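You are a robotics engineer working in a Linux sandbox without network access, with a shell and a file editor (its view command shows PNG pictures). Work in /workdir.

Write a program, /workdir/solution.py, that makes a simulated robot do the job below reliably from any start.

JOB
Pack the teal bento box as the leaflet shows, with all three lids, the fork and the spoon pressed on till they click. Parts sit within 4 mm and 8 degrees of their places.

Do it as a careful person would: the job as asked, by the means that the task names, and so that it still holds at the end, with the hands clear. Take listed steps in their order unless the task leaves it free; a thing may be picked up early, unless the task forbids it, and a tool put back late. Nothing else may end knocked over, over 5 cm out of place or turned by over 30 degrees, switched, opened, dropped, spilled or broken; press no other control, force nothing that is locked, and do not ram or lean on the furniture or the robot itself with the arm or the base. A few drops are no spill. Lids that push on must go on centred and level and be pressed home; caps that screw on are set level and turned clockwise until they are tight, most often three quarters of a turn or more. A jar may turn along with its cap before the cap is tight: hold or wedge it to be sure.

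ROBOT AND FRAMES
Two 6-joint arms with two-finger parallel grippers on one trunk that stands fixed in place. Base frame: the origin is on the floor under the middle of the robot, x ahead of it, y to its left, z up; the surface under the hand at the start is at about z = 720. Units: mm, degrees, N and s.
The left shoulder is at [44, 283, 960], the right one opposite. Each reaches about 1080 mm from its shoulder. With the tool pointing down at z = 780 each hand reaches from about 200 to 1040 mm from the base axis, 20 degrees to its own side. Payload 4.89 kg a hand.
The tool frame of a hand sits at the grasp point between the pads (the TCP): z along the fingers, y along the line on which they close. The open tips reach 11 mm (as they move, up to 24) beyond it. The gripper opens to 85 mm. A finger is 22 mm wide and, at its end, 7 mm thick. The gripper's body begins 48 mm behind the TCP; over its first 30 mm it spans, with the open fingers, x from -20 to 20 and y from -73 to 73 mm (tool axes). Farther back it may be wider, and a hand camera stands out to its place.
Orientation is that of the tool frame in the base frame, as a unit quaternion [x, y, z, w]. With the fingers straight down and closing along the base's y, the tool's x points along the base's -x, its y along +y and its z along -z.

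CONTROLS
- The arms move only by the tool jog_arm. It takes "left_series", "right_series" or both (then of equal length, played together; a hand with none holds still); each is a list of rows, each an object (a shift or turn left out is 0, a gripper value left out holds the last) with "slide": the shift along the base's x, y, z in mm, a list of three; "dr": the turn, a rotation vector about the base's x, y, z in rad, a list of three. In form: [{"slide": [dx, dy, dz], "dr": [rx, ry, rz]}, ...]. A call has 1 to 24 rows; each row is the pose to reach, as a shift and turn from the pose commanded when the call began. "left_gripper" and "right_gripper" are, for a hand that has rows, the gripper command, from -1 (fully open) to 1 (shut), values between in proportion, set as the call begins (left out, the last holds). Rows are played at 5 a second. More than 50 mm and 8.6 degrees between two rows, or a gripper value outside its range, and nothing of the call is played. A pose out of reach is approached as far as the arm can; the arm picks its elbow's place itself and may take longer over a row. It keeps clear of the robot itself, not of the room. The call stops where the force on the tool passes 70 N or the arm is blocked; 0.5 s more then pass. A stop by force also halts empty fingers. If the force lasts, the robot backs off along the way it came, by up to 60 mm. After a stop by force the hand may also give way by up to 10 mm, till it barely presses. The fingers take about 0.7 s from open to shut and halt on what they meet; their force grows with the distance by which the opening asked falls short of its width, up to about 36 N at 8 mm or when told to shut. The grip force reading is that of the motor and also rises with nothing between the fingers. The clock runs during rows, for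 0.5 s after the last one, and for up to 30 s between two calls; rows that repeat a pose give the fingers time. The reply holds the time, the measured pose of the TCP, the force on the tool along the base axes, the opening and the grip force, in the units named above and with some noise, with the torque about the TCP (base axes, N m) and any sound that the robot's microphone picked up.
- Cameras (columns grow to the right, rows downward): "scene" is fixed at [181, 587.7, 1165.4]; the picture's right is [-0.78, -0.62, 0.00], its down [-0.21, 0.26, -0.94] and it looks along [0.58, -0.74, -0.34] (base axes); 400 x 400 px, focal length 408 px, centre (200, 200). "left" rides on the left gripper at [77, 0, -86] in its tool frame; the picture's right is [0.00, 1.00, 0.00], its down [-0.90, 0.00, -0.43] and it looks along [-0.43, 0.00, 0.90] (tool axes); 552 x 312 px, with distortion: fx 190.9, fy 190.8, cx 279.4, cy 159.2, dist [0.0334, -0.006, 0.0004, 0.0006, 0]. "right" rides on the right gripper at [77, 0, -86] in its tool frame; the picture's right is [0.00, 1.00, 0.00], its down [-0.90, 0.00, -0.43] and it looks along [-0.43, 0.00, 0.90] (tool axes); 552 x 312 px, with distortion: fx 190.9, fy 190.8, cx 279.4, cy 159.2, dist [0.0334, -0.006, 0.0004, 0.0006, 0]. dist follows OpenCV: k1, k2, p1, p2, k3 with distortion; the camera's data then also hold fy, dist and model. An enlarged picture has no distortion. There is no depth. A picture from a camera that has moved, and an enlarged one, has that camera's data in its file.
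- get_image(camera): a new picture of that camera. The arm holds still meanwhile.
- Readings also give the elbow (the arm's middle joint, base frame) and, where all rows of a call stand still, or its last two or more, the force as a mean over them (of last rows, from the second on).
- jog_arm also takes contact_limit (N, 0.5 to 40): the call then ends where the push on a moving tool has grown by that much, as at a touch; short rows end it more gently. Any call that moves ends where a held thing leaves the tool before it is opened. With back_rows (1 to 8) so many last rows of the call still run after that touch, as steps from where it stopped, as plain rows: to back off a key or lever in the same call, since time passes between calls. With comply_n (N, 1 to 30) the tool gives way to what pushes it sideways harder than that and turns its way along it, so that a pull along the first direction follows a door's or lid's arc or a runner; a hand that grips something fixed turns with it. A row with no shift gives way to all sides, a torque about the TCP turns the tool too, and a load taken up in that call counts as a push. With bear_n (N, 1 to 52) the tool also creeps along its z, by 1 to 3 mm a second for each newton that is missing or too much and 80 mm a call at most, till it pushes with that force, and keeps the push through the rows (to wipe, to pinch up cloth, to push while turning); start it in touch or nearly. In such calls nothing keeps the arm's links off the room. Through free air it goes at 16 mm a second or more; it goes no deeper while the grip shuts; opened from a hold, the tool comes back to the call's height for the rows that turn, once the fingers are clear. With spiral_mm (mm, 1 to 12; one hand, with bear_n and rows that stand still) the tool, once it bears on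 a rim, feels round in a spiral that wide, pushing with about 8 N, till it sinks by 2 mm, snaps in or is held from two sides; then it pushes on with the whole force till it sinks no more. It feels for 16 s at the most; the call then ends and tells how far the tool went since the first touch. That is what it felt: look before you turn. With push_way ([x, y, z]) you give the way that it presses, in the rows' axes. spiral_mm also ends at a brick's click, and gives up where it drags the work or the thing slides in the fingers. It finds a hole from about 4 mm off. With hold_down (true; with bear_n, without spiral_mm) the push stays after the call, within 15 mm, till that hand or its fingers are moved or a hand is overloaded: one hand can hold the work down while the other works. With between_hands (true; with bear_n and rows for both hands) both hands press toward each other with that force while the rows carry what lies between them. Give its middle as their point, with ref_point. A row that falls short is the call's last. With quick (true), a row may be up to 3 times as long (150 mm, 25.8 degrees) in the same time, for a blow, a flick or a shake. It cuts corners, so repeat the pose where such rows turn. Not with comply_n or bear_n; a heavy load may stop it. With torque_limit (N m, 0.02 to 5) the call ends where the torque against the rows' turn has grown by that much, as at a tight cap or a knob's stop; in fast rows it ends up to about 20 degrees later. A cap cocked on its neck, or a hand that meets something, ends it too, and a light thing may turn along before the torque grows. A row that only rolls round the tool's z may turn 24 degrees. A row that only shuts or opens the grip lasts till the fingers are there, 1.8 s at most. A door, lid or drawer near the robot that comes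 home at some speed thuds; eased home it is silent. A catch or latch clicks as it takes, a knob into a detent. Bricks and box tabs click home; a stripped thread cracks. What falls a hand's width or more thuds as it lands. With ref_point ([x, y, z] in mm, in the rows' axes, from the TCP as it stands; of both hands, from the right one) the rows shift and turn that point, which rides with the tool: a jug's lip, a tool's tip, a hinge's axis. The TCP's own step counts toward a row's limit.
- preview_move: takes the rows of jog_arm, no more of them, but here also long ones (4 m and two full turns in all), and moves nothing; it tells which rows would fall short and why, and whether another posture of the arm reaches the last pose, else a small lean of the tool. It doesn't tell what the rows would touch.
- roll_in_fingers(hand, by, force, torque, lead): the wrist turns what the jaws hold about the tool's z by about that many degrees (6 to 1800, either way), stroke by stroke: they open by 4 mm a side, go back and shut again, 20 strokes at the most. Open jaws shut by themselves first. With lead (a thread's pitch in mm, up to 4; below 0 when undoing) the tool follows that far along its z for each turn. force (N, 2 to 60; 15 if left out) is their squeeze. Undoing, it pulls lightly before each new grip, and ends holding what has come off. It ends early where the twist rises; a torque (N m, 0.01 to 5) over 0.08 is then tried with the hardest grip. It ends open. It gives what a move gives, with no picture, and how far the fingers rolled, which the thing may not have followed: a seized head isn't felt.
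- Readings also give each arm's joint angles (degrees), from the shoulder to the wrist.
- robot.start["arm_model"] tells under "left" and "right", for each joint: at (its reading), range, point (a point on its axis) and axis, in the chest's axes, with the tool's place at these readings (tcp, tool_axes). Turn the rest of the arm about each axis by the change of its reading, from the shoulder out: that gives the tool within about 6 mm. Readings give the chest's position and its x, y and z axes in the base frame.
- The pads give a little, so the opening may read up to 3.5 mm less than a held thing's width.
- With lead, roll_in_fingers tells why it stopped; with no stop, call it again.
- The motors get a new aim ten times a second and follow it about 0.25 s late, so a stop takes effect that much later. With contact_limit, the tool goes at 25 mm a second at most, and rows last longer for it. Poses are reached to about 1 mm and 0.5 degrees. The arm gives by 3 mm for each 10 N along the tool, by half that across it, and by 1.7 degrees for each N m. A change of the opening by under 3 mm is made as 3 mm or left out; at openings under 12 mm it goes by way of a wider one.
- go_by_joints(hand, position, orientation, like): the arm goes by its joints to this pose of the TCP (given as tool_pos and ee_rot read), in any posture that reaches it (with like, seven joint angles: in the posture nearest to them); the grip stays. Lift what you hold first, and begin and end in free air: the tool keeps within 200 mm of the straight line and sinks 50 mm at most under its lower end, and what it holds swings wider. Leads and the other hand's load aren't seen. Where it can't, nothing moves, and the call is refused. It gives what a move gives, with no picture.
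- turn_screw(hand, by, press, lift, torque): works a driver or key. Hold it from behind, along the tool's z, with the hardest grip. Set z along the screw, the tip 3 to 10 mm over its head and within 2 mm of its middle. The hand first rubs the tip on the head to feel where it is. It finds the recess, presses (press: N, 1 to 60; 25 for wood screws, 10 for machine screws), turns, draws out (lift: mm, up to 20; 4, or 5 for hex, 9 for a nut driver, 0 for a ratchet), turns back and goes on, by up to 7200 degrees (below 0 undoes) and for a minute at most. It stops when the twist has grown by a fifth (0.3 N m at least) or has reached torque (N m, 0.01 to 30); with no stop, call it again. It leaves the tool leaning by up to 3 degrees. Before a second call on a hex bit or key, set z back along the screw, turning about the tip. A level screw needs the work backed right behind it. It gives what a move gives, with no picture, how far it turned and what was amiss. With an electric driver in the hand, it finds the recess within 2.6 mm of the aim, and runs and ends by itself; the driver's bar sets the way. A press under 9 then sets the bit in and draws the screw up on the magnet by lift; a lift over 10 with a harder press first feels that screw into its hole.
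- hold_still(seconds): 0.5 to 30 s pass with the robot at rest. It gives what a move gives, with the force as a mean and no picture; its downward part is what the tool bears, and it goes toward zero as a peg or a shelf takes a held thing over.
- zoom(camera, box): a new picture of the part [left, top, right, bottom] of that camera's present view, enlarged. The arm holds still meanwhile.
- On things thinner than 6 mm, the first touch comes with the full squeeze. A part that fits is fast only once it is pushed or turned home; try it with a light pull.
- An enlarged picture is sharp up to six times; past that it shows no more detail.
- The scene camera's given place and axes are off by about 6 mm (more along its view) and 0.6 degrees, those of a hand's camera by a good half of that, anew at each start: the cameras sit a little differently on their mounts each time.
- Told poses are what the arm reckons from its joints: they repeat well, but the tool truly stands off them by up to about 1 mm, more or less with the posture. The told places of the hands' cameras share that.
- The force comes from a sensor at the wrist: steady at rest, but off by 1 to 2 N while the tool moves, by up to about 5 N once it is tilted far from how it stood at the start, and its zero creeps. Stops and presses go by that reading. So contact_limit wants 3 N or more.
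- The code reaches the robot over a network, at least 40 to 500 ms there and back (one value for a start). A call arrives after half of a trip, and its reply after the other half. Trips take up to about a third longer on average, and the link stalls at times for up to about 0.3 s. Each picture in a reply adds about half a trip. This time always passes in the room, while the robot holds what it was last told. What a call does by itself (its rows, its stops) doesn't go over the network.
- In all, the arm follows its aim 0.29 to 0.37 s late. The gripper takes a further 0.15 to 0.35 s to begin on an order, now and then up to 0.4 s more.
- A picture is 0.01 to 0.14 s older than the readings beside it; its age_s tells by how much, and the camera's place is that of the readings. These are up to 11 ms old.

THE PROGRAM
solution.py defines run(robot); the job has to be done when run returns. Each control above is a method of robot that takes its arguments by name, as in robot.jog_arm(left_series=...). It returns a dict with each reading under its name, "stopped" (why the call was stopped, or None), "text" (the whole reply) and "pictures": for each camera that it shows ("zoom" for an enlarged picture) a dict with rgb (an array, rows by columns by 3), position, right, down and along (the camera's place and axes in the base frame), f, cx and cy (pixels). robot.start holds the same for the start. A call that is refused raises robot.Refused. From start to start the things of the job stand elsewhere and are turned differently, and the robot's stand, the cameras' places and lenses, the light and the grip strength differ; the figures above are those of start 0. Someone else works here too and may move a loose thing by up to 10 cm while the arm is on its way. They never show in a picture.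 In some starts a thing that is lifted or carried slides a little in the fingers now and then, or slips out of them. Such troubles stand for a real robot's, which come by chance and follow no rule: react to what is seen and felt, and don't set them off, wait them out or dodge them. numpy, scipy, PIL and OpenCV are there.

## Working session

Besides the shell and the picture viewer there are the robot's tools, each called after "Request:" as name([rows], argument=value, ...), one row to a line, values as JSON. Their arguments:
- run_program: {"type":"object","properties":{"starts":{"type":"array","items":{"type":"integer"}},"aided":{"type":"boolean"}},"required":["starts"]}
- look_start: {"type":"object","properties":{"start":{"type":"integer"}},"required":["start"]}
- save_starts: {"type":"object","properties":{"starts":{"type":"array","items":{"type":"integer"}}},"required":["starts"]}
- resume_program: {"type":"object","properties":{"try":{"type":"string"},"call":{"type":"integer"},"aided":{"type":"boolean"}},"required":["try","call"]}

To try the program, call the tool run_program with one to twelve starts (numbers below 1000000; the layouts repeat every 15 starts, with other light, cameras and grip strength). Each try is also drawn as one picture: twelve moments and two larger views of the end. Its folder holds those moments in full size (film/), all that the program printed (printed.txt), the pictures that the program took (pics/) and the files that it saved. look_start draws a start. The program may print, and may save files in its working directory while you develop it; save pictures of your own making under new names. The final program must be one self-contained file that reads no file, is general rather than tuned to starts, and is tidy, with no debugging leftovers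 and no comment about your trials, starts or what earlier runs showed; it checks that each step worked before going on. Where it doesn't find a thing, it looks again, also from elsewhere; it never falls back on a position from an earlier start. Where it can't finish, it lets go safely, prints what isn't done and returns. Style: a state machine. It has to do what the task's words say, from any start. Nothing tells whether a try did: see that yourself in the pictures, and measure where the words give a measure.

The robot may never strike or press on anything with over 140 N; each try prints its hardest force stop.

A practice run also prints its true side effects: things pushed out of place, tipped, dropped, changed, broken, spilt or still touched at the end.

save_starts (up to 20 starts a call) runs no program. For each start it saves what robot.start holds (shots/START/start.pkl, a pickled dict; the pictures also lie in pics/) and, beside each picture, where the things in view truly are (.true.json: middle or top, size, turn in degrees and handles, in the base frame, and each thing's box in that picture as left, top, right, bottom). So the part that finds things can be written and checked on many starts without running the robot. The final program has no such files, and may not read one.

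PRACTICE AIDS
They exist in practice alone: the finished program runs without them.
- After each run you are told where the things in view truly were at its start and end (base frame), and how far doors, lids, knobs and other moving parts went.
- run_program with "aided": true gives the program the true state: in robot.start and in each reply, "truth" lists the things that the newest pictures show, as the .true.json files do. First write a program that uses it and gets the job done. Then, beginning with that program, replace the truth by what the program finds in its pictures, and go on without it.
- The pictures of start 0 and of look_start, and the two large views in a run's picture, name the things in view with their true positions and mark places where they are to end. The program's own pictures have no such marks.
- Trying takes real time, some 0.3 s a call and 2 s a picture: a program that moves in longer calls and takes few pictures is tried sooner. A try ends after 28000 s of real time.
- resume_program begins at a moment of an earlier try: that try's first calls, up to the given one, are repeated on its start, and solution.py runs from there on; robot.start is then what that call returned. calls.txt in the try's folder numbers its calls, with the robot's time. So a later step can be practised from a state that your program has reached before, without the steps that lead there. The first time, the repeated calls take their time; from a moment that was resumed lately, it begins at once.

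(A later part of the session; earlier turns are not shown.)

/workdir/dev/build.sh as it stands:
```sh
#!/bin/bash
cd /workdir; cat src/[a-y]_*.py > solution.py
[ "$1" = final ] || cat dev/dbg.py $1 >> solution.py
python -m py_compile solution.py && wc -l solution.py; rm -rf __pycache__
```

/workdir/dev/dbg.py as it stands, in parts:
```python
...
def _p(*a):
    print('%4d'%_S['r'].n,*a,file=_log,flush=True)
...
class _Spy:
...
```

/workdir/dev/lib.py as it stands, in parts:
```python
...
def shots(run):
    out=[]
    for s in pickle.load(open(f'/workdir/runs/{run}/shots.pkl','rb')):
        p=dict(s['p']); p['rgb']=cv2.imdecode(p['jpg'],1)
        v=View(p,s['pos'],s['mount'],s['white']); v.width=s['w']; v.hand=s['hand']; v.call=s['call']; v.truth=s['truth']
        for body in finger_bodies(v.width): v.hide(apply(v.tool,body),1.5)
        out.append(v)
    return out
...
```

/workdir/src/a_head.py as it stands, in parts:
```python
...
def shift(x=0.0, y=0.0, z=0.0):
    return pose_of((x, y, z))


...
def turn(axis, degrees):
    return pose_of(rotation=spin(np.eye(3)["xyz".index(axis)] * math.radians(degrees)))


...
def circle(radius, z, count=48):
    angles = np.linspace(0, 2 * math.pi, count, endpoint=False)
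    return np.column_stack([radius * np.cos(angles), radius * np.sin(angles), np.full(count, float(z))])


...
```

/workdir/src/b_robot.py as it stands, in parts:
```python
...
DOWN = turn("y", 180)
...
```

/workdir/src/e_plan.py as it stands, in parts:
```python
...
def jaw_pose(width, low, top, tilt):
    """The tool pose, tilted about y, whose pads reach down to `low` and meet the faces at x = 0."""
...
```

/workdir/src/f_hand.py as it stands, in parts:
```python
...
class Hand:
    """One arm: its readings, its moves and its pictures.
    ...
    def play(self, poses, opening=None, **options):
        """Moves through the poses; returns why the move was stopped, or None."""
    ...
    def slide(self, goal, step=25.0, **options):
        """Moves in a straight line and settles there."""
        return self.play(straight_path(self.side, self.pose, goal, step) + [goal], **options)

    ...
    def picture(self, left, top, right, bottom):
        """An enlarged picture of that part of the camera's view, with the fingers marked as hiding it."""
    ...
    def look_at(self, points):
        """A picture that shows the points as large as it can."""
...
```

Request:
run_program(starts=[21,36,51,66,81,96], aided=true)

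```text
start 21: the program ran to its end; ended at 86 s after 54 calls; force stops 0; side effects: none; picture: runs/021_start21/film.png
truly, at the start (base frame, mm): green box divider middle [917.0, 215.0, 747.0], turned -90.0 degrees; green box divider middle [917.0, 180.0, 747.0], turned -90.0 degrees; tofu spread pot middle [675.0, 141.0, 739.0], turned -138.0 degrees; pepper spread pot middle [817.0, -4.0, 743.0], turned 139.0 degrees; green broccoli cup middle [882.0, 75.0, 747.0], turned -76.0 degrees; yellow carrot cup middle [763.0, 193.0, 747.0], turned 20.0 degrees; pinwheel wrap middle [893.0, -12.0, 742.0], turned -22.0 degrees; red food pick middle [919.0, -321.0, 735.0], turned 115.0 degrees; pinwheel wrap middle [702.0, -138.0, 742.0], turned -95.0 degrees; red food pick middle [753.0, 102.0, 735.0], turned 10.0 degrees; blue ice pack middle [746.0, -270.0, 738.0], turned -54.0 degrees; purple pot lid middle [998.0, 39.0, 734.0], turned 92.0 degrees; purple pot lid middle [678.0, -23.0, 731.0], turned -84.0 degrees; green bento lid middle [924.0, -518.0, 746.0], turned -99.0 degrees; orange lunch fork middle [797.0, -456.0, 741.0], turned -90.0 degrees; pink lunch spoon middle [737.0, -456.0, 741.0], turned -90.0 degrees
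truly, at the end (base frame, mm): green box divider middle [917.0, 215.0, 747.0], turned -90.0 degrees; green box divider middle [917.0, 180.0, 747.0], turned -90.0 degrees; tofu spread pot middle [675.0, 141.0, 739.0], turned -138.0 degrees; pepper spread pot middle [817.0, -4.0, 743.0], turned 139.0 degrees; green broccoli cup middle [882.0, 75.0, 747.0], turned -76.0 degrees; yellow carrot cup middle [763.0, 193.0, 747.0], turned 20.0 degrees; pinwheel wrap middle [893.0, -12.0, 742.0], turned -22.0 degrees; red food pick middle [918.0, -320.0, 735.0], turned 115.0 degrees; pinwheel wrap middle [702.0, -138.0, 742.0], turned -96.0 degrees; red food pick middle [751.0, 102.0, 735.0], turned 10.0 degrees; blue ice pack middle [746.0, -270.0, 738.0], turned -54.0 degrees; purple pot lid middle [998.0, 39.0, 734.0], turned 92.0 degrees; purple pot lid middle [677.0, -23.0, 731.0], turned -84.0 degrees; green bento lid middle [924.0, -518.0, 746.0], turned -99.0 degrees; orange lunch fork middle [797.0, -456.0, 741.0], turned -90.0 degrees; pink lunch spoon middle [737.0, -456.0, 741.0], turned -90.0 degrees

start 36: the program ran to its end; ended at 116 s after 72 calls; force stops 0; side effects: none; picture: runs/021_start36/film.png
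truly, at the start (base frame, mm): green box divider middle [917.0, 215.0, 747.0], turned -90.0 degrees; green box divider middle [917.0, 180.0, 747.0], turned -90.0 degrees; tofu spread pot middle [675.0, 141.0, 739.0], turned -138.0 degrees; pepper spread pot middle [817.0, -4.0, 743.0], turned 139.0 degrees; green broccoli cup middle [882.0, 75.0, 747.0], turned -76.0 degrees; yellow carrot cup middle [763.0, 193.0, 747.0], turned 20.0 degrees; pinwheel wrap middle [893.0, -12.0, 742.0], turned -22.0 degrees; red food pick middle [919.0, -321.0, 735.0], turned 115.0 degrees; pinwheel wrap middle [702.0, -138.0, 742.0], turned -95.0 degrees; red food pick middle [753.0, 102.0, 735.0], turned 10.0 degrees; blue ice pack middle [746.0, -270.0, 738.0], turned -54.0 degrees; purple pot lid middle [998.0, 39.0, 734.0], turned 92.0 degrees; purple pot lid middle [678.0, -23.0, 731.0], turned -84.0 degrees; green bento lid middle [924.0, -518.0, 746.0], turned -99.0 degrees; orange lunch fork middle [797.0, -456.0, 741.0], turned -90.0 degrees; pink lunch spoon middle [737.0, -456.0, 741.0], turned -90.0 degrees
truly, at the end (base frame, mm): green box divider middle [917.0, 215.0, 747.0], turned -90.0 degrees; green box divider middle [917.0, 180.0, 747.0], turned -90.0 degrees; tofu spread pot middle [675.0, 141.0, 739.0], turned -138.0 degrees; pepper spread pot middle [817.0, -4.0, 743.0], turned 139.0 degrees; green broccoli cup middle [882.0, 75.0, 747.0], turned -76.0 degrees; yellow carrot cup middle [763.0, 193.0, 747.0], turned 20.0 degrees; pinwheel wrap middle [893.0, -12.0, 742.0], turned -22.0 degrees; red food pick middle [918.0, -319.0, 735.0], turned 115.0 degrees; pinwheel wrap middle [702.0, -138.0, 742.0], turned -95.0 degrees; red food pick middle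 [751.0, 102.0, 735.0], turned 10.0 degrees; blue ice pack middle [746.0, -270.0, 738.0], turned -54.0 degrees; purple pot lid middle [998.0, 39.0, 734.0], turned 92.0 degrees; purple pot lid middle [678.0, -23.0, 731.0], turned -84.0 degrees; green bento lid middle [924.0, -518.0, 746.0], turned -99.0 degrees; orange lunch fork middle [797.0, -456.0, 741.0], turned -90.0 degrees; pink lunch spoon middle [737.0, -456.0, 741.0], turned -90.0 degrees

start 51: the program ran to its end; ended at 103 s after 60 calls; force stops 0; side effects: none; picture: runs/021_start51/film.png
truly, at the start (base frame, mm): green box divider middle [917.0, 215.0, 747.0], turned -90.0 degrees; green box divider middle [917.0, 180.0, 747.0], turned -90.0 degrees; tofu spread pot middle [675.0, 141.0, 739.0], turned -138.0 degrees; pepper spread pot middle [817.0, -4.0, 743.0], turned 139.0 degrees; green broccoli cup middle [882.0, 75.0, 747.0], turned -76.0 degrees; yellow carrot cup middle [763.0, 193.0, 747.0], turned 20.0 degrees; pinwheel wrap middle [893.0, -12.0, 742.0], turned -22.0 degrees; red food pick middle [919.0, -321.0, 735.0], turned 115.0 degrees; pinwheel wrap middle [702.0, -138.0, 742.0], turned -95.0 degrees; red food pick middle [753.0, 102.0, 735.0], turned 10.0 degrees; blue ice pack middle [746.0, -270.0, 738.0], turned -54.0 degrees; purple pot lid middle [998.0, 39.0, 734.0], turned 92.0 degrees; purple pot lid middle [678.0, -23.0, 731.0], turned -84.0 degrees; green bento lid middle [924.0, -518.0, 746.0], turned -99.0 degrees; orange lunch fork middle [797.0, -456.0, 741.0], turned -90.0 degrees; pink lunch spoon middle [737.0, -456.0, 741.0], turned -90.0 degrees
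truly, at the end (base frame, mm): green box divider middle [917.0, 215.0, 747.0], turned -90.0 degrees; green box divider middle [917.0, 180.0, 747.0], turned -90.0 degrees; tofu spread pot middle [675.0, 141.0, 739.0], turned -138.0 degrees; pepper spread pot middle [817.0, -4.0, 743.0], turned 139.0 degrees; green broccoli cup middle [882.0, 75.0, 747.0], turned -76.0 degrees; yellow carrot cup middle [763.0, 193.0, 747.0], turned 20.0 degrees; pinwheel wrap middle [893.0, -12.0, 742.0], turned -22.0 degrees; red food pick middle [918.0, -320.0, 735.0], turned 115.0 degrees; pinwheel wrap middle [702.0, -138.0, 742.0], turned -96.0 degrees; red food pick middle [751.0, 102.0, 735.0], turned 10.0 degrees; blue ice pack middle [746.0, -270.0, 738.0], turned -54.0 degrees; purple pot lid middle [998.0, 39.0, 734.0], turned 92.0 degrees; purple pot lid middle [677.0, -23.0, 731.0], turned -84.0 degrees; green bento lid middle [924.0, -518.0, 746.0], turned -99.0 degrees; orange lunch fork middle [797.0, -456.0, 741.0], turned -90.0 degrees; pink lunch spoon middle [737.0, -456.0, 741.0], turned -90.0 degrees

start 66: the program ran to its end; ended at 86 s after 54 calls; force stops 0; side effects: none; picture: runs/021_start66/film.png
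truly, at the start (base frame, mm): green box divider middle [917.0, 215.0, 747.0], turned -90.0 degrees; green box divider middle [917.0, 180.0, 747.0], turned -90.0 degrees; tofu spread pot middle [675.0, 141.0, 739.0], turned -138.0 degrees; pepper spread pot middle [817.0, -4.0, 743.0], turned 139.0 degrees; green broccoli cup middle [882.0, 75.0, 747.0], turned -76.0 degrees; yellow carrot cup middle [763.0, 193.0, 747.0], turned 20.0 degrees; pinwheel wrap middle [893.0, -12.0, 742.0], turned -22.0 degrees; red food pick middle [919.0, -321.0, 735.0], turned 115.0 degrees; pinwheel wrap middle [702.0, -138.0, 742.0], turned -95.0 degrees; red food pick middle [753.0, 102.0, 735.0], turned 10.0 degrees; blue ice pack middle [746.0, -270.0, 738.0], turned -54.0 degrees; purple pot lid middle [998.0, 39.0, 734.0], turned 92.0 degrees; purple pot lid middle [678.0, -23.0, 731.0], turned -84.0 degrees; green bento lid middle [924.0, -518.0, 746.0], turned -99.0 degrees; orange lunch fork middle [797.0, -456.0, 741.0], turned -90.0 degrees; pink lunch spoon middle [737.0, -456.0, 741.0], turned -90.0 degrees
truly, at the end (base frame, mm): green box divider middle [917.0, 215.0, 747.0], turned -90.0 degrees; green box divider middle [917.0, 180.0, 747.0], turned -90.0 degrees; tofu spread pot middle [675.0, 141.0, 739.0], turned -138.0 degrees; pepper spread pot middle [817.0, -4.0, 743.0], turned 139.0 degrees; green broccoli cup middle [882.0, 75.0, 747.0], turned -76.0 degrees; yellow carrot cup middle [763.0, 193.0, 747.0], turned 20.0 degrees; pinwheel wrap middle [893.0, -12.0, 742.0], turned -22.0 degrees; red food pick middle [918.0, -320.0, 735.0], turned 115.0 degrees; pinwheel wrap middle [702.0, -138.0, 742.0], turned -96.0 degrees; red food pick middle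 [751.0, 102.0, 735.0], turned 10.0 degrees; blue ice pack middle [746.0, -270.0, 738.0], turned -54.0 degrees; purple pot lid middle [998.0, 39.0, 734.0], turned 92.0 degrees; purple pot lid middle [677.0, -23.0, 731.0], turned -84.0 degrees; green bento lid middle [924.0, -518.0, 746.0], turned -99.0 degrees; orange lunch fork middle [797.0, -456.0, 741.0], turned -90.0 degrees; pink lunch spoon middle [737.0, -456.0, 741.0], turned -90.0 degrees

start 81: the program ran to its end; ended at 110 s after 72 calls; force stops 0; side effects: none; picture: runs/021_start81/film.png
truly, at the start (base frame, mm): green box divider middle [917.0, 215.0, 747.0], turned -90.0 degrees; green box divider middle [917.0, 180.0, 747.0], turned -90.0 degrees; tofu spread pot middle [675.0, 141.0, 739.0], turned -138.0 degrees; pepper spread pot middle [817.0, -4.0, 743.0], turned 139.0 degrees; green broccoli cup middle [882.0, 75.0, 747.0], turned -76.0 degrees; yellow carrot cup middle [763.0, 193.0, 747.0], turned 20.0 degrees; pinwheel wrap middle [893.0, -12.0, 742.0], turned -22.0 degrees; red food pick middle [919.0, -321.0, 735.0], turned 115.0 degrees; pinwheel wrap middle [702.0, -138.0, 742.0], turned -95.0 degrees; red food pick middle [753.0, 102.0, 735.0], turned 10.0 degrees; blue ice pack middle [746.0, -270.0, 738.0], turned -54.0 degrees; purple pot lid middle [998.0, 39.0, 734.0], turned 92.0 degrees; purple pot lid middle [678.0, -23.0, 731.0], turned -84.0 degrees; green bento lid middle [924.0, -518.0, 746.0], turned -99.0 degrees; orange lunch fork middle [797.0, -456.0, 741.0], turned -90.0 degrees; pink lunch spoon middle [737.0, -456.0, 741.0], turned -90.0 degrees
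truly, at the end (base frame, mm): green box divider middle [917.0, 215.0, 747.0], turned -90.0 degrees; green box divider middle [917.0, 180.0, 747.0], turned -90.0 degrees; tofu spread pot middle [675.0, 141.0, 739.0], turned -138.0 degrees; pepper spread pot middle [817.0, -4.0, 743.0], turned 139.0 degrees; green broccoli cup middle [882.0, 75.0, 747.0], turned -76.0 degrees; yellow carrot cup middle [763.0, 193.0, 747.0], turned 20.0 degrees; pinwheel wrap middle [893.0, -12.0, 742.0], turned -22.0 degrees; red food pick middle [918.0, -319.0, 735.0], turned 115.0 degrees; pinwheel wrap middle [702.0, -138.0, 742.0], turned -97.0 degrees; red food pick middle [751.0, 102.0, 735.0], turned 10.0 degrees; blue ice pack middle [746.0, -270.0, 738.0], turned -54.0 degrees; purple pot lid middle [998.0, 39.0, 734.0], turned 92.0 degrees; purple pot lid middle [677.0, -23.0, 731.0], turned -83.0 degrees; green bento lid middle [924.0, -518.0, 746.0], turned -99.0 degrees; orange lunch fork middle [797.0, -456.0, 741.0], turned -90.0 degrees; pink lunch spoon middle [737.0, -456.0, 741.0], turned -90.0 degrees

start 96: the program ran to its end; ended at 94 s after 60 calls; force stops 0; side effects: bento wrap1 broken; picture: runs/021_start96/film.png
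truly, at the start (base frame, mm): green box divider middle [917.0, 215.0, 747.0], turned -90.0 degrees; green box divider middle [917.0, 180.0, 747.0], turned -90.0 degrees; tofu spread pot middle [675.0, 141.0, 739.0], turned -138.0 degrees; pepper spread pot middle [817.0, -4.0, 743.0], turned 139.0 degrees; green broccoli cup middle [882.0, 75.0, 747.0], turned -76.0 degrees; yellow carrot cup middle [763.0, 193.0, 747.0], turned 20.0 degrees; pinwheel wrap middle [893.0, -12.0, 742.0], turned -22.0 degrees; red food pick middle [919.0, -321.0, 735.0], turned 115.0 degrees; pinwheel wrap middle [702.0, -138.0, 742.0], turned -95.0 degrees; red food pick middle [753.0, 102.0, 735.0], turned 10.0 degrees; blue ice pack middle [746.0, -270.0, 738.0], turned -54.0 degrees; purple pot lid middle [998.0, 39.0, 734.0], turned 92.0 degrees; purple pot lid middle [678.0, -23.0, 731.0], turned -84.0 degrees; green bento lid middle [924.0, -518.0, 746.0], turned -99.0 degrees; orange lunch fork middle [797.0, -456.0, 741.0], turned -90.0 degrees; pink lunch spoon middle [737.0, -456.0, 741.0], turned -90.0 degrees
truly, at the end (base frame, mm): green box divider middle [917.0, 215.0, 747.0], turned -90.0 degrees; green box divider middle [917.0, 180.0, 747.0], turned -90.0 degrees; tofu spread pot middle [675.0, 141.0, 739.0], turned -138.0 degrees; pepper spread pot middle [817.0, -4.0, 743.0], turned 139.0 degrees; green broccoli cup middle [882.0, 75.0, 747.0], turned -76.0 degrees; yellow carrot cup middle [763.0, 193.0, 747.0], turned 20.0 degrees; pinwheel wrap middle [893.0, -12.0, 742.0], turned -22.0 degrees; red food pick middle [918.0, -319.0, 735.0], turned 115.0 degrees; pinwheel wrap middle [702.0, -138.0, 742.0], turned -96.0 degrees; red food pick middle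 [751.0, 102.0, 735.0], turned 10.0 degrees; blue ice pack middle [746.0, -270.0, 738.0], turned -54.0 degrees; purple pot lid middle [998.0, 39.0, 734.0], turned 92.0 degrees; purple pot lid middle [677.0, -23.0, 731.0], turned -83.0 degrees; green bento lid middle [924.0, -518.0, 746.0], turned -99.0 degrees; orange lunch fork middle [797.0, -456.0, 741.0], turned -90.0 degrees; pink lunch spoon middle [737.0, -456.0, 741.0], turned -90.0 degrees
```

```bash
cd /workdir; for s in 21 36 51 66 81 96; do echo "# $s"; grep -E 'WRAP|rest' runs/021_start$s/log.txt | cut -c5- | tr -s ' ' | tr '\n' '|' | sed 's/WRAP/\nWRAP/g'; echo; done
```

```text
# 21
 
WRAP [893. -12. 742.] (45, 38)| 45.2/0.1 38.4/0.0 rest 38.4/0.1| 45.2/0.0 38.4/0.0 rest 38.4/0.0| 45.2/0.0 38.4/0.0 rest 38.4/0.1| 45.2/0.1 38.4/0.0 rest 38.4/0.1| 45.2/0.0 38.4/0.1 rest 38.4/0.0| 45.2/0.0 38.4/0.1 rest 38.4/0.2| 
WRAP [ 702. -138. 742.] (38,)| 37.2/2.9 rest 37.2/2.5| 38.4/1.3 rest 38.4/1.8| 37.2/2.1 rest 37.2/2.7| 37.2/2.8 rest 37.2/2.6| 38.4/1.8 rest 38.4/1.5| 37.6/2.5 rest 37.6/2.0|
# 36
 
WRAP [893. -12. 742.] (43, 39.5, 36)| 43.1/0.0 39.1/0.0 36.5/0.1 rest 36.5/0.0| 43.1/0.1 39.1/0.0 36.5/0.0 rest 36.5/0.0| 43.1/0.1 39.1/0.2 36.5/0.0 rest 36.5/0.0| 43.1/0.1 39.1/0.2 36.5/0.1 rest 36.5/0.0| 43.1/0.1 39.1/0.0 36.5/0.1 rest 36.5/0.1| 43.1/0.0 39.1/0.0 35.9/0.0 rest 35.9/0.0| 
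WRAP [ 702. -138. 742.] (46, 42.5, 39)| 46.0/0.1 42.0/0.1 39.1/0.0L rest 39.5/0.7| 46.4/0.0 42.4/0.1 40.1/1.1 rest 40.1/0.7| 46.0/0.0 42.8/0.2 39.1/1.0 rest 39.1/1.2| 46.0/0.0 42.0/0.1 39.5/0.7 rest 39.5/1.0| 46.4/0.1 42.4/0.0 40.1/0.2 rest 40.1/0.5| 46.0/0.0 42.8/0.0 39.1/0.8 rest 39.1/1.4|
# 51
 
WRAP [893. -12. 742.] (35.5,)| 35.3/0.1 rest 35.3/0.0| 35.3/0.0 rest 35.3/0.1| 35.3/0.1 rest 35.3/0.0| 35.3/0.1 rest 35.3/0.1| 35.3/0.0 rest 35.3/0.2| 35.3/0.1 rest 35.3/0.1| 
WRAP [ 702. -138. 742.] (44.5, 41, 37.5)| 44.6/0.0 41.6/0.9 37.6/2.7 rest 37.6/2.2| 44.6/0.0 41.9/0.3 37.3/3.1 rest 37.3/2.7| 44.9/0.0 41.2/1.0 37.6/2.3 rest 37.6/2.8| 44.6/0.1 41.6/1.6 37.6/2.1 rest 37.6/1.8| 44.6/0.0 41.6/0.5 37.6/2.4 rest 37.6/2.1| 44.6/0.1 41.6/0.2 37.6/1.9 rest 37.6/2.6|
# 66
 
WRAP [893. -12. 742.] (45, 38)| 45.1/0.1 38.4/0.0 rest 38.4/0.0| 45.1/0.1 38.4/0.0 rest 38.4/0.1| 45.1/0.0 38.4/0.0 rest 38.4/0.1| 45.1/0.0 38.4/0.2 rest 38.4/0.0| 45.1/0.1 38.4/0.1 rest 38.4/0.1| 45.1/0.0 38.4/0.1 rest 38.4/0.0| 
WRAP [ 702. -138. 742.] (38,)| 38.9/1.3 rest 38.9/1.8| 38.4/1.5 rest 38.4/1.3| 42.0/0.3L rest 38.4/0.5| 38.9/1.2 rest 38.9/1.3| 38.4/0.9 rest 38.1/0.8| 38.4/0.6 rest 38.9/1.2|
# 81
 
WRAP [893. -12. 742.] (43, 39.5, 36)| 43.1/0.0 39.2/0.0 36.3/0.0 rest 36.3/0.0| 43.1/0.1 39.2/0.2 36.3/0.1 rest 36.3/0.1| 43.1/0.0 39.2/0.0 36.3/0.0 rest 36.3/0.1| 43.1/0.1 39.2/0.1 36.3/0.0 rest 36.3/0.1| 43.1/0.0 39.2/0.1 36.1/0.1 rest 36.1/0.0| 43.1/0.1 39.2/0.0 36.1/0.1 rest 36.1/0.0| 
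WRAP [ 702. -138. 742.] (46, 42.5, 39)| 46.0/0.1 42.0/0.3 38.7/1.0 rest 38.7/1.2| 45.5/0.1 42.9/0.0 39.2/0.8 rest 39.2/0.8| 46.0/0.0 43.1/0.0 38.7/0.9 rest 38.7/1.4| 45.5/0.0 42.9/0.2 39.2/1.0 rest 39.2/1.4| 46.0/0.0 42.0/0.0 39.2/0.1L rest 39.6/1.2| 45.5/0.2 42.9/0.0 39.2/1.1 rest 39.2/1.1|
# 96
 
WRAP [893. -12. 742.] (35.5,)| 35.2/0.1 rest 35.2/0.2| 35.2/0.1 rest 35.2/0.1| 35.2/0.0 rest 35.2/0.1| 35.2/0.0 rest 35.2/0.1| 35.2/0.0 rest 35.2/0.0| 35.2/0.1 rest 35.2/0.1| 
WRAP [ 702. -138. 742.] (44.5, 41, 37.5)| 44.5/0.0 41.6/1.2 36.8/2.7 rest 36.8/2.6| 44.5/0.0 41.3/1.0 37.8/0.2L rest 38.1/1.1| 45.1/0.0 41.3/0.1 37.8/0.7 rest 37.8/0.8| 44.5/0.0 41.6/0.0 38.1/0.4 rest 38.1/1.3| 44.8/0.1 40.6/0.0 38.4/1.3 rest 38.4/1.2| 44.2/0.0 41.3/0.1 37.8/0.6 rest 37.8/1.4|
```

```bash
cd /workdir; cat > dev/x_grip.py <<'E'
def run(robot):
    import os
    np.set_printoptions(precision=1,suppress=True,linewidth=200)
    _S['r']=r=_Spy(robot); n=int(os.getcwd().split('start')[-1]); rng=np.random.default_rng(n)
    H={s:Hand(r,nm) for s,nm in((1,'left'),(-1,'right'))}
    for h in H.values(): h.slide(shift(430,450*h.side,1030)@DOWN,40,opening=0)
    h=H[1]; _p('WRAP strength',h.squeeze); h.slide(shift(600,150,1080)@DOWN,40,opening=85); h.picture(5,5,547,309)
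    W=[t for t in r.last['truth'] if 'wrap' in t['name']]
    schemes=[(39.5,),(38,),(43,39.5),(36,)]
    for i,w in enumerate(W[:2]):
        sc=schemes[(n//15)%4]; c=np.array(w['centre'])
        tool=shift(c[0],c[1],c[2]-12.7)@turn('z',90)@jaw_pose(42,10,25,0)
        h.slide(shift(z=90)@tool,40,opening=58); h.slide(tool); out=[]
        for k in range(40):
            for o in sc: st=h.play([h.pose]*4,o)
            out.append((h.width,h.squeeze,bool(st)))
            h.play([tool]*3+[shift(*rng.uniform(-.8,.8,2))@tool],rng.uniform(50,60))
        _p('WRAP',sc,'w %.1f'%np.median([o[0] for o in out]),'F',np.array([np.median([o[1] for o in out[j:j+5]]) for j in range(0,40,5)]),'odd',[(j,)+o for j,o in enumerate(out) if o[2] or o[1]>4.5])
        h.slide(shift(z=90)@tool,40); h.look_at(c+circle(30,0))
    _pk.dump(_shots,open('shots.pkl','wb'))
E
dev/build.sh dev/x_grip.py
```

```text
1991 solution.py
```

Request:
run_program(starts=[32,47,62,77,92,107,122,137], aided=true)

```text
start 32: the program ran to its end; ended at 465 s after 252 calls; force stops 0; side effects: none; picture: runs/022_start32/film.png
truly, at the start (base frame, mm): green box divider middle [817.0, 365.0, 747.0], turned -90.0 degrees; green box divider middle [817.0, 330.0, 747.0], turned -90.0 degrees; tofu spread pot middle [714.0, 245.0, 743.0], turned -101.0 degrees; pepper spread pot middle [909.0, 161.0, 743.0], turned -14.0 degrees; green broccoli cup middle [835.0, 238.0, 747.0], turned -147.0 degrees; yellow carrot cup middle [797.0, 165.0, 747.0], turned -90.0 degrees; pinwheel wrap middle [611.0, 295.0, 742.0], turned -12.0 degrees; red food pick middle [706.0, 318.0, 735.0], turned 95.0 degrees; pinwheel wrap middle [706.0, 128.0, 742.0], turned -155.0 degrees; red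 food pick middle [778.0, -164.0, 735.0], turned 107.0 degrees; blue ice pack middle [607.0, -122.0, 738.0], turned 71.0 degrees; purple pot lid middle [914.0, 252.0, 734.0], turned 177.0 degrees; purple pot lid middle [609.0, 108.0, 734.0], turned 92.0 degrees; green bento lid middle [848.0, -373.0, 746.0], turned 95.0 degrees; orange lunch fork middle [697.0, -306.0, 741.0], turned -90.0 degrees; pink lunch spoon middle [637.0, -306.0, 741.0], turned -90.0 degrees
truly, at the end (base frame, mm): green box divider middle [817.0, 365.0, 747.0], turned -90.0 degrees; green box divider middle [817.0, 330.0, 747.0], turned -90.0 degrees; tofu spread pot middle [714.0, 245.0, 743.0], turned -101.0 degrees; pepper spread pot middle [909.0, 161.0, 743.0], turned -14.0 degrees; green broccoli cup middle [835.0, 238.0, 747.0], turned -147.0 degrees; yellow carrot cup middle [797.0, 165.0, 747.0], turned -90.0 degrees; pinwheel wrap middle [611.0, 295.0, 742.0], turned -15.0 degrees; red food pick middle [706.0, 316.0, 735.0], turned 95.0 degrees; pinwheel wrap middle [706.0, 128.0, 742.0], turned -165.0 degrees; red food pick middle [778.0, -166.0, 735.0], turned 107.0 degrees; blue ice pack middle [607.0, -122.0, 738.0], turned 71.0 degrees; purple pot lid middle [914.0, 252.0, 734.0], turned 177.0 degrees; purple pot lid middle [609.0, 108.0, 734.0], turned 92.0 degrees; green bento lid middle [848.0, -373.0, 746.0], turned 95.0 degrees; orange lunch fork middle [697.0, -306.0, 741.0], turned -90.0 degrees; pink lunch spoon middle [637.0, -306.0, 741.0], turned -90.0 degrees

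start 47: the program ran to its end; ended at 367 s after 172 calls; force stops 0; side effects: bento wrap0 broken; bento wrap1 broken; picture: runs/022_start47/film.png
truly, at the start (base frame, mm): green box divider middle [817.0, 365.0, 747.0], turned -90.0 degrees; green box divider middle [817.0, 330.0, 747.0], turned -90.0 degrees; tofu spread pot middle [714.0, 245.0, 743.0], turned -101.0 degrees; pepper spread pot middle [909.0, 161.0, 743.0], turned -14.0 degrees; green broccoli cup middle [835.0, 238.0, 747.0], turned -147.0 degrees; yellow carrot cup middle [797.0, 165.0, 747.0], turned -90.0 degrees; pinwheel wrap middle [611.0, 295.0, 742.0], turned -12.0 degrees; red food pick middle [706.0, 318.0, 735.0], turned 95.0 degrees; pinwheel wrap middle [706.0, 128.0, 742.0], turned -155.0 degrees; red food pick middle [778.0, -164.0, 735.0], turned 107.0 degrees; blue ice pack middle [607.0, -122.0, 738.0], turned 71.0 degrees; purple pot lid middle [914.0, 252.0, 734.0], turned 177.0 degrees; purple pot lid middle [609.0, 108.0, 734.0], turned 92.0 degrees; green bento lid middle [848.0, -373.0, 746.0], turned 95.0 degrees; orange lunch fork middle [697.0, -306.0, 741.0], turned -90.0 degrees; pink lunch spoon middle [637.0, -306.0, 741.0], turned -90.0 degrees
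truly, at the end (base frame, mm): green box divider middle [817.0, 365.0, 747.0], turned -90.0 degrees; green box divider middle [817.0, 330.0, 747.0], turned -90.0 degrees; tofu spread pot middle [714.0, 245.0, 743.0], turned -101.0 degrees; pepper spread pot middle [909.0, 161.0, 743.0], turned -14.0 degrees; green broccoli cup middle [835.0, 238.0, 747.0], turned -147.0 degrees; yellow carrot cup middle [797.0, 165.0, 747.0], turned -90.0 degrees; pinwheel wrap middle [612.0, 293.0, 742.0], turned -15.0 degrees; red food pick middle [706.0, 320.0, 735.0], turned 95.0 degrees; pinwheel wrap middle [707.0, 127.0, 742.0], turned -165.0 degrees; red food pick middle [777.0, -163.0, 735.0], turned 107.0 degrees; blue ice pack middle [607.0, -122.0, 738.0], turned 71.0 degrees; purple pot lid middle [914.0, 252.0, 734.0], turned 177.0 degrees; purple pot lid middle [609.0, 108.0, 734.0], turned 92.0 degrees; green bento lid middle [848.0, -373.0, 746.0], turned 95.0 degrees; orange lunch fork middle [697.0, -306.0, 741.0], turned -90.0 degrees; pink lunch spoon middle [637.0, -306.0, 741.0], turned -90.0 degrees

start 62: the program ran to its end; ended at 302 s after 172 calls; force stops 0; side effects: none; picture: runs/022_start62/film.png
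truly, at the start (base frame, mm): green box divider middle [817.0, 365.0, 747.0], turned -90.0 degrees; green box divider middle [817.0, 330.0, 747.0], turned -90.0 degrees; tofu spread pot middle [714.0, 245.0, 743.0], turned -101.0 degrees; pepper spread pot middle [909.0, 161.0, 743.0], turned -14.0 degrees; green broccoli cup middle [835.0, 238.0, 747.0], turned -147.0 degrees; yellow carrot cup middle [797.0, 165.0, 747.0], turned -90.0 degrees; pinwheel wrap middle [611.0, 295.0, 742.0], turned -12.0 degrees; red food pick middle [706.0, 318.0, 735.0], turned 95.0 degrees; pinwheel wrap middle [706.0, 128.0, 742.0], turned -155.0 degrees; red food pick middle [778.0, -164.0, 735.0], turned 107.0 degrees; blue ice pack middle [607.0, -122.0, 738.0], turned 71.0 degrees; purple pot lid middle [914.0, 252.0, 734.0], turned 177.0 degrees; purple pot lid middle [609.0, 108.0, 734.0], turned 92.0 degrees; green bento lid middle [848.0, -373.0, 746.0], turned 95.0 degrees; orange lunch fork middle [697.0, -306.0, 741.0], turned -90.0 degrees; pink lunch spoon middle [637.0, -306.0, 741.0], turned -90.0 degrees
truly, at the end (base frame, mm): green box divider middle [817.0, 365.0, 747.0], turned -90.0 degrees; green box divider middle [817.0, 330.0, 747.0], turned -90.0 degrees; tofu spread pot middle [714.0, 245.0, 743.0], turned -101.0 degrees; pepper spread pot middle [909.0, 161.0, 743.0], turned -14.0 degrees; green broccoli cup middle [835.0, 238.0, 747.0], turned -147.0 degrees; yellow carrot cup middle [797.0, 165.0, 747.0], turned -90.0 degrees; pinwheel wrap middle [644.0, 223.0, 742.0], turned -11.0 degrees; red food pick middle [706.0, 320.0, 735.0], turned 95.0 degrees; pinwheel wrap middle [705.0, 128.0, 742.0], turned -165.0 degrees; red food pick middle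 [777.0, -163.0, 735.0], turned 107.0 degrees; blue ice pack middle [607.0, -122.0, 738.0], turned 71.0 degrees; purple pot lid middle [914.0, 252.0, 734.0], turned 176.0 degrees; purple pot lid middle [609.0, 108.0, 734.0], turned 92.0 degrees; green bento lid middle [848.0, -373.0, 746.0], turned 95.0 degrees; orange lunch fork middle [697.0, -306.0, 741.0], turned -90.0 degrees; pink lunch spoon middle [637.0, -306.0, 741.0], turned -90.0 degrees

start 77: the program ran to its end; ended at 300 s after 172 calls; force stops 1, the hardest at 70 N; side effects: none; picture: runs/022_start77/film.png
truly, at the start (base frame, mm): green box divider middle [817.0, 365.0, 747.0], turned -90.0 degrees; green box divider middle [817.0, 330.0, 747.0], turned -90.0 degrees; tofu spread pot middle [714.0, 245.0, 743.0], turned -101.0 degrees; pepper spread pot middle [909.0, 161.0, 743.0], turned -14.0 degrees; green broccoli cup middle [835.0, 238.0, 747.0], turned -147.0 degrees; yellow carrot cup middle [797.0, 165.0, 747.0], turned -90.0 degrees; pinwheel wrap middle [611.0, 295.0, 742.0], turned -12.0 degrees; red food pick middle [706.0, 318.0, 735.0], turned 95.0 degrees; pinwheel wrap middle [706.0, 128.0, 742.0], turned -155.0 degrees; red food pick middle [778.0, -164.0, 735.0], turned 107.0 degrees; blue ice pack middle [607.0, -122.0, 738.0], turned 71.0 degrees; purple pot lid middle [914.0, 252.0, 734.0], turned 177.0 degrees; purple pot lid middle [609.0, 108.0, 734.0], turned 92.0 degrees; green bento lid middle [848.0, -373.0, 746.0], turned 95.0 degrees; orange lunch fork middle [697.0, -306.0, 741.0], turned -90.0 degrees; pink lunch spoon middle [637.0, -306.0, 741.0], turned -90.0 degrees
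truly, at the end (base frame, mm): green box divider middle [817.0, 365.0, 747.0], turned -90.0 degrees; green box divider middle [817.0, 330.0, 747.0], turned -90.0 degrees; tofu spread pot middle [714.0, 245.0, 743.0], turned -101.0 degrees; pepper spread pot middle [909.0, 161.0, 743.0], turned -14.0 degrees; green broccoli cup middle [835.0, 238.0, 747.0], turned -147.0 degrees; yellow carrot cup middle [797.0, 165.0, 747.0], turned -90.0 degrees; pinwheel wrap middle [611.0, 297.0, 742.0], turned -15.0 degrees; red food pick middle [706.0, 316.0, 735.0], turned 95.0 degrees; pinwheel wrap middle [641.0, 198.0, 742.0], turned -160.0 degrees; red food pick middle [778.0, -166.0, 735.0], turned 107.0 degrees; blue ice pack middle [607.0, -122.0, 738.0], turned 71.0 degrees; purple pot lid middle [914.0, 252.0, 734.0], turned 177.0 degrees; purple pot lid middle [609.0, 108.0, 734.0], turned 92.0 degrees; green bento lid middle [848.0, -373.0, 746.0], turned 95.0 degrees; orange lunch fork middle [697.0, -306.0, 741.0], turned -90.0 degrees; pink lunch spoon middle [637.0, -306.0, 741.0], turned -90.0 degrees

start 92: the program ran to its end; ended at 446 s after 252 calls; force stops 0; side effects: none; picture: runs/022_start92/film.png
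truly, at the start (base frame, mm): green box divider middle [817.0, 365.0, 747.0], turned -90.0 degrees; green box divider middle [817.0, 330.0, 747.0], turned -90.0 degrees; tofu spread pot middle [714.0, 245.0, 743.0], turned -101.0 degrees; pepper spread pot middle [909.0, 161.0, 743.0], turned -14.0 degrees; green broccoli cup middle [835.0, 238.0, 747.0], turned -147.0 degrees; yellow carrot cup middle [797.0, 165.0, 747.0], turned -90.0 degrees; pinwheel wrap middle [611.0, 295.0, 742.0], turned -12.0 degrees; red food pick middle [706.0, 318.0, 735.0], turned 95.0 degrees; pinwheel wrap middle [706.0, 128.0, 742.0], turned -155.0 degrees; red food pick middle [778.0, -164.0, 735.0], turned 107.0 degrees; blue ice pack middle [607.0, -122.0, 738.0], turned 71.0 degrees; purple pot lid middle [914.0, 252.0, 734.0], turned 177.0 degrees; purple pot lid middle [609.0, 108.0, 734.0], turned 92.0 degrees; green bento lid middle [848.0, -373.0, 746.0], turned 95.0 degrees; orange lunch fork middle [697.0, -306.0, 741.0], turned -90.0 degrees; pink lunch spoon middle [637.0, -306.0, 741.0], turned -90.0 degrees
truly, at the end (base frame, mm): green box divider middle [817.0, 365.0, 747.0], turned -90.0 degrees; green box divider middle [817.0, 330.0, 747.0], turned -90.0 degrees; tofu spread pot middle [714.0, 245.0, 743.0], turned -101.0 degrees; pepper spread pot middle [909.0, 161.0, 743.0], turned -14.0 degrees; green broccoli cup middle [835.0, 238.0, 747.0], turned -147.0 degrees; yellow carrot cup middle [797.0, 165.0, 747.0], turned -90.0 degrees; pinwheel wrap middle [611.0, 294.0, 742.0], turned -15.0 degrees; red food pick middle [706.0, 316.0, 735.0], turned 95.0 degrees; pinwheel wrap middle [706.0, 126.0, 742.0], turned -165.0 degrees; red food pick middle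 [778.0, -166.0, 735.0], turned 107.0 degrees; blue ice pack middle [607.0, -122.0, 738.0], turned 71.0 degrees; purple pot lid middle [914.0, 252.0, 734.0], turned 177.0 degrees; purple pot lid middle [609.0, 108.0, 734.0], turned 92.0 degrees; green bento lid middle [848.0, -373.0, 746.0], turned 95.0 degrees; orange lunch fork middle [697.0, -306.0, 741.0], turned -90.0 degrees; pink lunch spoon middle [637.0, -306.0, 741.0], turned -90.0 degrees

start 107: the program ran to its end; ended at 369 s after 172 calls; force stops 0; side effects: bento wrap0 broken; bento wrap1 broken; picture: runs/022_start107/film.png
truly, at the start (base frame, mm): green box divider middle [817.0, 365.0, 747.0], turned -90.0 degrees; green box divider middle [817.0, 330.0, 747.0], turned -90.0 degrees; tofu spread pot middle [714.0, 245.0, 743.0], turned -101.0 degrees; pepper spread pot middle [909.0, 161.0, 743.0], turned -14.0 degrees; green broccoli cup middle [835.0, 238.0, 747.0], turned -147.0 degrees; yellow carrot cup middle [797.0, 165.0, 747.0], turned -90.0 degrees; pinwheel wrap middle [611.0, 295.0, 742.0], turned -12.0 degrees; red food pick middle [706.0, 318.0, 735.0], turned 95.0 degrees; pinwheel wrap middle [706.0, 128.0, 742.0], turned -155.0 degrees; red food pick middle [778.0, -164.0, 735.0], turned 107.0 degrees; blue ice pack middle [607.0, -122.0, 738.0], turned 71.0 degrees; purple pot lid middle [914.0, 252.0, 734.0], turned 177.0 degrees; purple pot lid middle [609.0, 108.0, 734.0], turned 92.0 degrees; green bento lid middle [848.0, -373.0, 746.0], turned 95.0 degrees; orange lunch fork middle [697.0, -306.0, 741.0], turned -90.0 degrees; pink lunch spoon middle [637.0, -306.0, 741.0], turned -90.0 degrees
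truly, at the end (base frame, mm): green box divider middle [817.0, 365.0, 747.0], turned -90.0 degrees; green box divider middle [817.0, 330.0, 747.0], turned -90.0 degrees; tofu spread pot middle [714.0, 245.0, 743.0], turned -101.0 degrees; pepper spread pot middle [909.0, 161.0, 743.0], turned -14.0 degrees; green broccoli cup middle [835.0, 238.0, 747.0], turned -147.0 degrees; yellow carrot cup middle [797.0, 165.0, 747.0], turned -90.0 degrees; pinwheel wrap middle [611.0, 293.0, 742.0], turned -15.0 degrees; red food pick middle [706.0, 316.0, 735.0], turned 95.0 degrees; pinwheel wrap middle [707.0, 127.0, 742.0], turned -165.0 degrees; red food pick middle [778.0, -166.0, 735.0], turned 107.0 degrees; blue ice pack middle [607.0, -122.0, 738.0], turned 71.0 degrees; purple pot lid middle [914.0, 252.0, 734.0], turned 177.0 degrees; purple pot lid middle [609.0, 108.0, 734.0], turned 92.0 degrees; green bento lid middle [848.0, -373.0, 746.0], turned 95.0 degrees; orange lunch fork middle [697.0, -306.0, 741.0], turned -90.0 degrees; pink lunch spoon middle [637.0, -306.0, 741.0], turned -90.0 degrees

start 122: the program ran to its end; ended at 305 s after 172 calls; force stops 0; side effects: none; picture: runs/022_start122/film.png
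truly, at the start (base frame, mm): green box divider middle [817.0, 365.0, 747.0], turned -90.0 degrees; green box divider middle [817.0, 330.0, 747.0], turned -90.0 degrees; tofu spread pot middle [714.0, 245.0, 743.0], turned -101.0 degrees; pepper spread pot middle [909.0, 161.0, 743.0], turned -14.0 degrees; green broccoli cup middle [835.0, 238.0, 747.0], turned -147.0 degrees; yellow carrot cup middle [797.0, 165.0, 747.0], turned -90.0 degrees; pinwheel wrap middle [611.0, 295.0, 742.0], turned -12.0 degrees; red food pick middle [706.0, 318.0, 735.0], turned 95.0 degrees; pinwheel wrap middle [706.0, 128.0, 742.0], turned -155.0 degrees; red food pick middle [778.0, -164.0, 735.0], turned 107.0 degrees; blue ice pack middle [607.0, -122.0, 738.0], turned 71.0 degrees; purple pot lid middle [914.0, 252.0, 734.0], turned 177.0 degrees; purple pot lid middle [609.0, 108.0, 734.0], turned 92.0 degrees; green bento lid middle [848.0, -373.0, 746.0], turned 95.0 degrees; orange lunch fork middle [697.0, -306.0, 741.0], turned -90.0 degrees; pink lunch spoon middle [637.0, -306.0, 741.0], turned -90.0 degrees
truly, at the end (base frame, mm): green box divider middle [817.0, 365.0, 747.0], turned -90.0 degrees; green box divider middle [817.0, 330.0, 747.0], turned -90.0 degrees; tofu spread pot middle [714.0, 245.0, 743.0], turned -101.0 degrees; pepper spread pot middle [909.0, 161.0, 743.0], turned -14.0 degrees; green broccoli cup middle [835.0, 238.0, 747.0], turned -147.0 degrees; yellow carrot cup middle [797.0, 165.0, 747.0], turned -90.0 degrees; pinwheel wrap middle [610.0, 297.0, 742.0], turned -15.0 degrees; red food pick middle [706.0, 316.0, 735.0], turned 95.0 degrees; pinwheel wrap middle [706.0, 127.0, 742.0], turned -165.0 degrees; red food pick middle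 [778.0, -166.0, 735.0], turned 107.0 degrees; blue ice pack middle [607.0, -122.0, 738.0], turned 71.0 degrees; purple pot lid middle [914.0, 252.0, 734.0], turned 177.0 degrees; purple pot lid middle [609.0, 108.0, 734.0], turned 92.0 degrees; green bento lid middle [848.0, -373.0, 746.0], turned 95.0 degrees; orange lunch fork middle [697.0, -306.0, 741.0], turned -90.0 degrees; pink lunch spoon middle [637.0, -306.0, 741.0], turned -90.0 degrees

start 137: the program ran to its end; ended at 312 s after 172 calls; force stops 1, the hardest at 70 N; side effects: none; picture: runs/022_start137/film.png
truly, at the start (base frame, mm): green box divider middle [817.0, 365.0, 747.0], turned -90.0 degrees; green box divider middle [817.0, 330.0, 747.0], turned -90.0 degrees; tofu spread pot middle [714.0, 245.0, 743.0], turned -101.0 degrees; pepper spread pot middle [909.0, 161.0, 743.0], turned -14.0 degrees; green broccoli cup middle [835.0, 238.0, 747.0], turned -147.0 degrees; yellow carrot cup middle [797.0, 165.0, 747.0], turned -90.0 degrees; pinwheel wrap middle [611.0, 295.0, 742.0], turned -12.0 degrees; red food pick middle [706.0, 318.0, 735.0], turned 95.0 degrees; pinwheel wrap middle [706.0, 128.0, 742.0], turned -155.0 degrees; red food pick middle [778.0, -164.0, 735.0], turned 107.0 degrees; blue ice pack middle [607.0, -122.0, 738.0], turned 71.0 degrees; purple pot lid middle [914.0, 252.0, 734.0], turned 177.0 degrees; purple pot lid middle [609.0, 108.0, 734.0], turned 92.0 degrees; green bento lid middle [848.0, -373.0, 746.0], turned 95.0 degrees; orange lunch fork middle [697.0, -306.0, 741.0], turned -90.0 degrees; pink lunch spoon middle [637.0, -306.0, 741.0], turned -90.0 degrees
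truly, at the end (base frame, mm): green box divider middle [817.0, 365.0, 747.0], turned -90.0 degrees; green box divider middle [817.0, 330.0, 747.0], turned -90.0 degrees; tofu spread pot middle [714.0, 245.0, 743.0], turned -101.0 degrees; pepper spread pot middle [909.0, 161.0, 743.0], turned -14.0 degrees; green broccoli cup middle [835.0, 238.0, 747.0], turned -147.0 degrees; yellow carrot cup middle [797.0, 165.0, 747.0], turned -90.0 degrees; pinwheel wrap middle [612.0, 298.0, 742.0], turned -15.0 degrees; red food pick middle [706.0, 320.0, 735.0], turned 95.0 degrees; pinwheel wrap middle [648.0, 188.0, 742.0], turned -149.0 degrees; red food pick middle [777.0, -163.0, 735.0], turned 107.0 degrees; blue ice pack middle [607.0, -122.0, 738.0], turned 71.0 degrees; purple pot lid middle [914.0, 252.0, 734.0], turned 176.0 degrees; purple pot lid middle [609.0, 108.0, 734.0], turned 92.0 degrees; green bento lid middle [848.0, -373.0, 746.0], turned 95.0 degrees; orange lunch fork middle [697.0, -306.0, 741.0], turned -90.0 degrees; pink lunch spoon middle [637.0, -306.0, 741.0], turned -90.0 degrees
```

```bash
cd /workdir; for s in 62 122 77 137 32 92 47 107; do echo "# $s"; grep -E 'WRAP' runs/022_start$s/log.txt | cut -c10- | tr -s ' ' | sed 's/True/L/g; s/False/-/g'; done
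```

```text
# 62
 strength 33.4
 (39.5,) w 39.2 F [0. 0.1 0.1 0.1 0. 0. 0. 0. ] odd []
 (39.5,) w 40.0 F [0.9 0.9 0.9 1.2 0. 0. 0. 0. ] odd [(2, 45.6, 1.5, L), (5, 40.8, 0.1, L)]
# 122
 strength 31.2
 (39.5,) w 40.1 F [0.8 1.4 1.3 1.5 1.5 1.5 1.6 2. ] odd []
 (39.5,) w 40.1 F [0.9 1.3 1.1 1.1 1.7 1.7 1.6 1.9] odd [(2, 40.8, 0.0, L), (3, 39.6, 2.7, L)]
# 77
 strength 35.8
 (38,) w 38.4 F [2. 1.7 2.1 1.7 1.8 2. 2.2 0.1] odd [(9, 47.6, 0.2, L), (20, 40.8, 0.0, L), (33, 38.0, 0.1, L)]
 (38,) w 38.4 F [0.1 0.1 0. 0. 0.1 0.1 0.1 0. ] odd []
# 137
 strength 21.4
 (38,) w 38.4 F [0.2 0.2 0.1 1.7 0.1 0.1 0.1 1.6] odd [(1, 38.4, 0.2, L), (2, 38.4, 0.1, L), (4, 38.4, 0.0, L), (5, 38.4, 0.2, L), (7, 38.4, 0.1, L), (9, 38.4, 0.0, L), (10, 38.1, 0.1, L), (11, 38.4, 0.0, L), (12, 38.4, 0.4, L), (13, 38.4, 0.0, L), (20, 40.0, 0.0, L), (21, 38.4, 0.1, L), (22, 38.4, 0.2, L), (23, 38.4, 0.0, L), (24, 38.4, 0.2, L), (25, 38.4, 0.0, L), (26, 38.4, 0.1, L), (27, 39.5, 0.1, L), (28, 38.4, 0.1, L), (29, 38.4, 0.0, L), (30, 38.4, 0.2, L), (31, 38.1, 0.0, L), (32, 38.4, 0.0, L), (33, 38.4, 0.1, L), (35, 38.4, 0.1, L), (38, 38.4, 0.0, L)]
 (38,) w 37.5 F [0. 0. 0. 0. 0. 0.1 0.1 0.1] odd []
# 32
 strength 16.5
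 (43, 39.5) w 40.2 F [1.1 1.6 1.2 1.4 1.1 1.8 1.1 1.3] odd []
 (43, 39.5) w 39.9 F [1. 1. 1.1 1.1 0. 0.1 0.5 0.1] odd [(3, 39.2, 0.1, L)]
# 92
 strength 33.1
 (43, 39.5) w 40.0 F [1.3 1.8 2.2 1.9 2. 1.7 1.5 2.1] odd []
 (43, 39.5) w 40.0 F [1.5 0.4 0.6 0.1 0.1 0.1 0.1 0.1] odd [(5, 41.1, 0.0, L)]
# 47
 strength 28.3
 (36,) w 36.6 F [2.5 2.4 1.9 1.5 1.4 2.1 1.8 2. ] odd [(2, 39.2, 4.9, L), (5, 36.8, 3.0, L), (6, 36.8, 2.4, L), (9, 37.2, 1.7, L), (16, 46.1, 0.0, L), (18, 38.4, 0.5, L), (20, 36.4, 1.7, L), (21, 36.4, 1.7, L), (22, 36.4, 0.1, L)]
 (36,) w 36.6 F [2.9 2.6 2.5 2.3 1.7 1.6 1.6 2. ] odd [(3, 37.2, 2.4, L), (6, 36.8, 2.1, L), (10, 36.8, 2.8, L), (19, 36.4, 0.2, L), (24, 36.0, 0.3, L)]
# 107
 strength 26.9
 (36,) w 36.8 F [1.5 1.8 1.4 1.7 1.5 1.5 1.7 1.7] odd [(2, 36.4, 0.0, L), (4, 36.0, 0.0, L)]
 (36,) w 36.8 F [2. 1.4 1.7 1.7 1.7 1.4 1.7 1.4] odd [(0, 41.2, 2.0, L), (2, 38.4, 1.1, L), (4, 36.4, 1.3, L), (14, 36.0, 0.4, L), (28, 36.4, 0.0, L), (35, 37.2, 0.1, L), (37, 36.0, 0.3, L)]
```

```bash
cd /workdir; for s in 77 137 62; do grep -v 'WRAP' runs/022_start$s/log.txt | grep -v 'held thing left' | cut -c1-260 | head -5; done; head -12 runs/022_start62/calls.txt | cut -c1-200; python - <<'E'
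import sys; sys.path.insert(0,'dev')
from lib import *
for s in (62,77,137):
    V=shots(f'022_start{s}')
    for v in V: print(s,v.call,[(t['centre']) for t in v.truth if 'wrap' in t['name']])
E
```

```text
  90      l {} [706.6 128.5 772.7] F [-0.2  0.1  0.1] w 56.4 0.0 stops so far: 1, the hardest at 70 N | stopped in row 5 : the force on the tool passed its limit at 70 N (the readings are from after the stop)
  91      l {} [706.6 128.5 772.5] F [0.3 0.2 0.1] w 38.4 0.2 stops so far: 1, the hardest at 70 N
  92      l {} [705.3 127.3 761.1] F [ 0.  -0.2  0.5] w 53.6 0.0 stops so far: 1, the hardest at 70 N
  93      l {} [705.2 127.1 761.1] F [-0.1  0.   0.1] w 38.4 0.1 stops so far: 1, the hardest at 70 N
  94      l {} [705.6 129.1 761.2] F [0.1 0.2 0.5] w 57.6 0.2 stops so far: 1, the hardest at 70 N
  90      l {} [704.8 128.  772.9] F [0.  0.2 0.2] w 58.0 0.0 stops so far: 1, the hardest at 70 N | stopped in row 5 : the force on the tool passed its limit at 70 N (the readings are from after the stop)
  91      l {} [705.1 128.  772.7] F [-0.3 -0.2  0. ] w 38.1 0.0 stops so far: 1, the hardest at 70 N
  92      l {} [706.4 128.4 761.5] F [-0.3  0.2  0.1] w 50.7 0.1 stops so far: 1, the hardest at 70 N
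  93      l {} [707.  128.  761.4] F [-0.2 -0.2  0. ] w 38.1 0.0 stops so far: 1, the hardest at 70 N
  94      l {} [704.8 128.1 760.6] F [ 0.  -0.1 -0.1] w 54.0 0.0 stops so far: 1, the hardest at 70 N
1 2.1 s jog_arm
2 5.3 s jog_arm
3 8.4 s jog_arm
4 8.5 s zoom
5 12.3 s jog_arm
6 14.0 s jog_arm
7 15.9 s jog_arm
8 17.5 s jog_arm
9 19.6 s jog_arm
10 21.1 s jog_arm
11 23.3 s jog_arm
12 24.8 s jog_arm
62 4 [[611.0, 295.0, 742.0], [706.0, 128.0, 742.0]]
62 88 [[644.0, 223.0, 742.0], [706.0, 128.0, 742.0]]
62 172 [[644.0, 223.0, 742.0], [705.0, 128.0, 742.0]]
77 4 [[611.0, 295.0, 742.0], [706.0, 128.0, 742.0]]
77 88 [[611.0, 297.0, 742.0], [706.0, 128.0, 742.0]]
77 172 [[611.0, 297.0, 742.0], [641.0, 198.0, 742.0]]
137 4 [[611.0, 295.0, 742.0], [706.0, 128.0, 742.0]]
137 88 [[612.0, 298.0, 742.0], [706.0, 128.0, 742.0]]
137 172 [[612.0, 298.0, 742.0], [648.0, 188.0, 742.0]]
```

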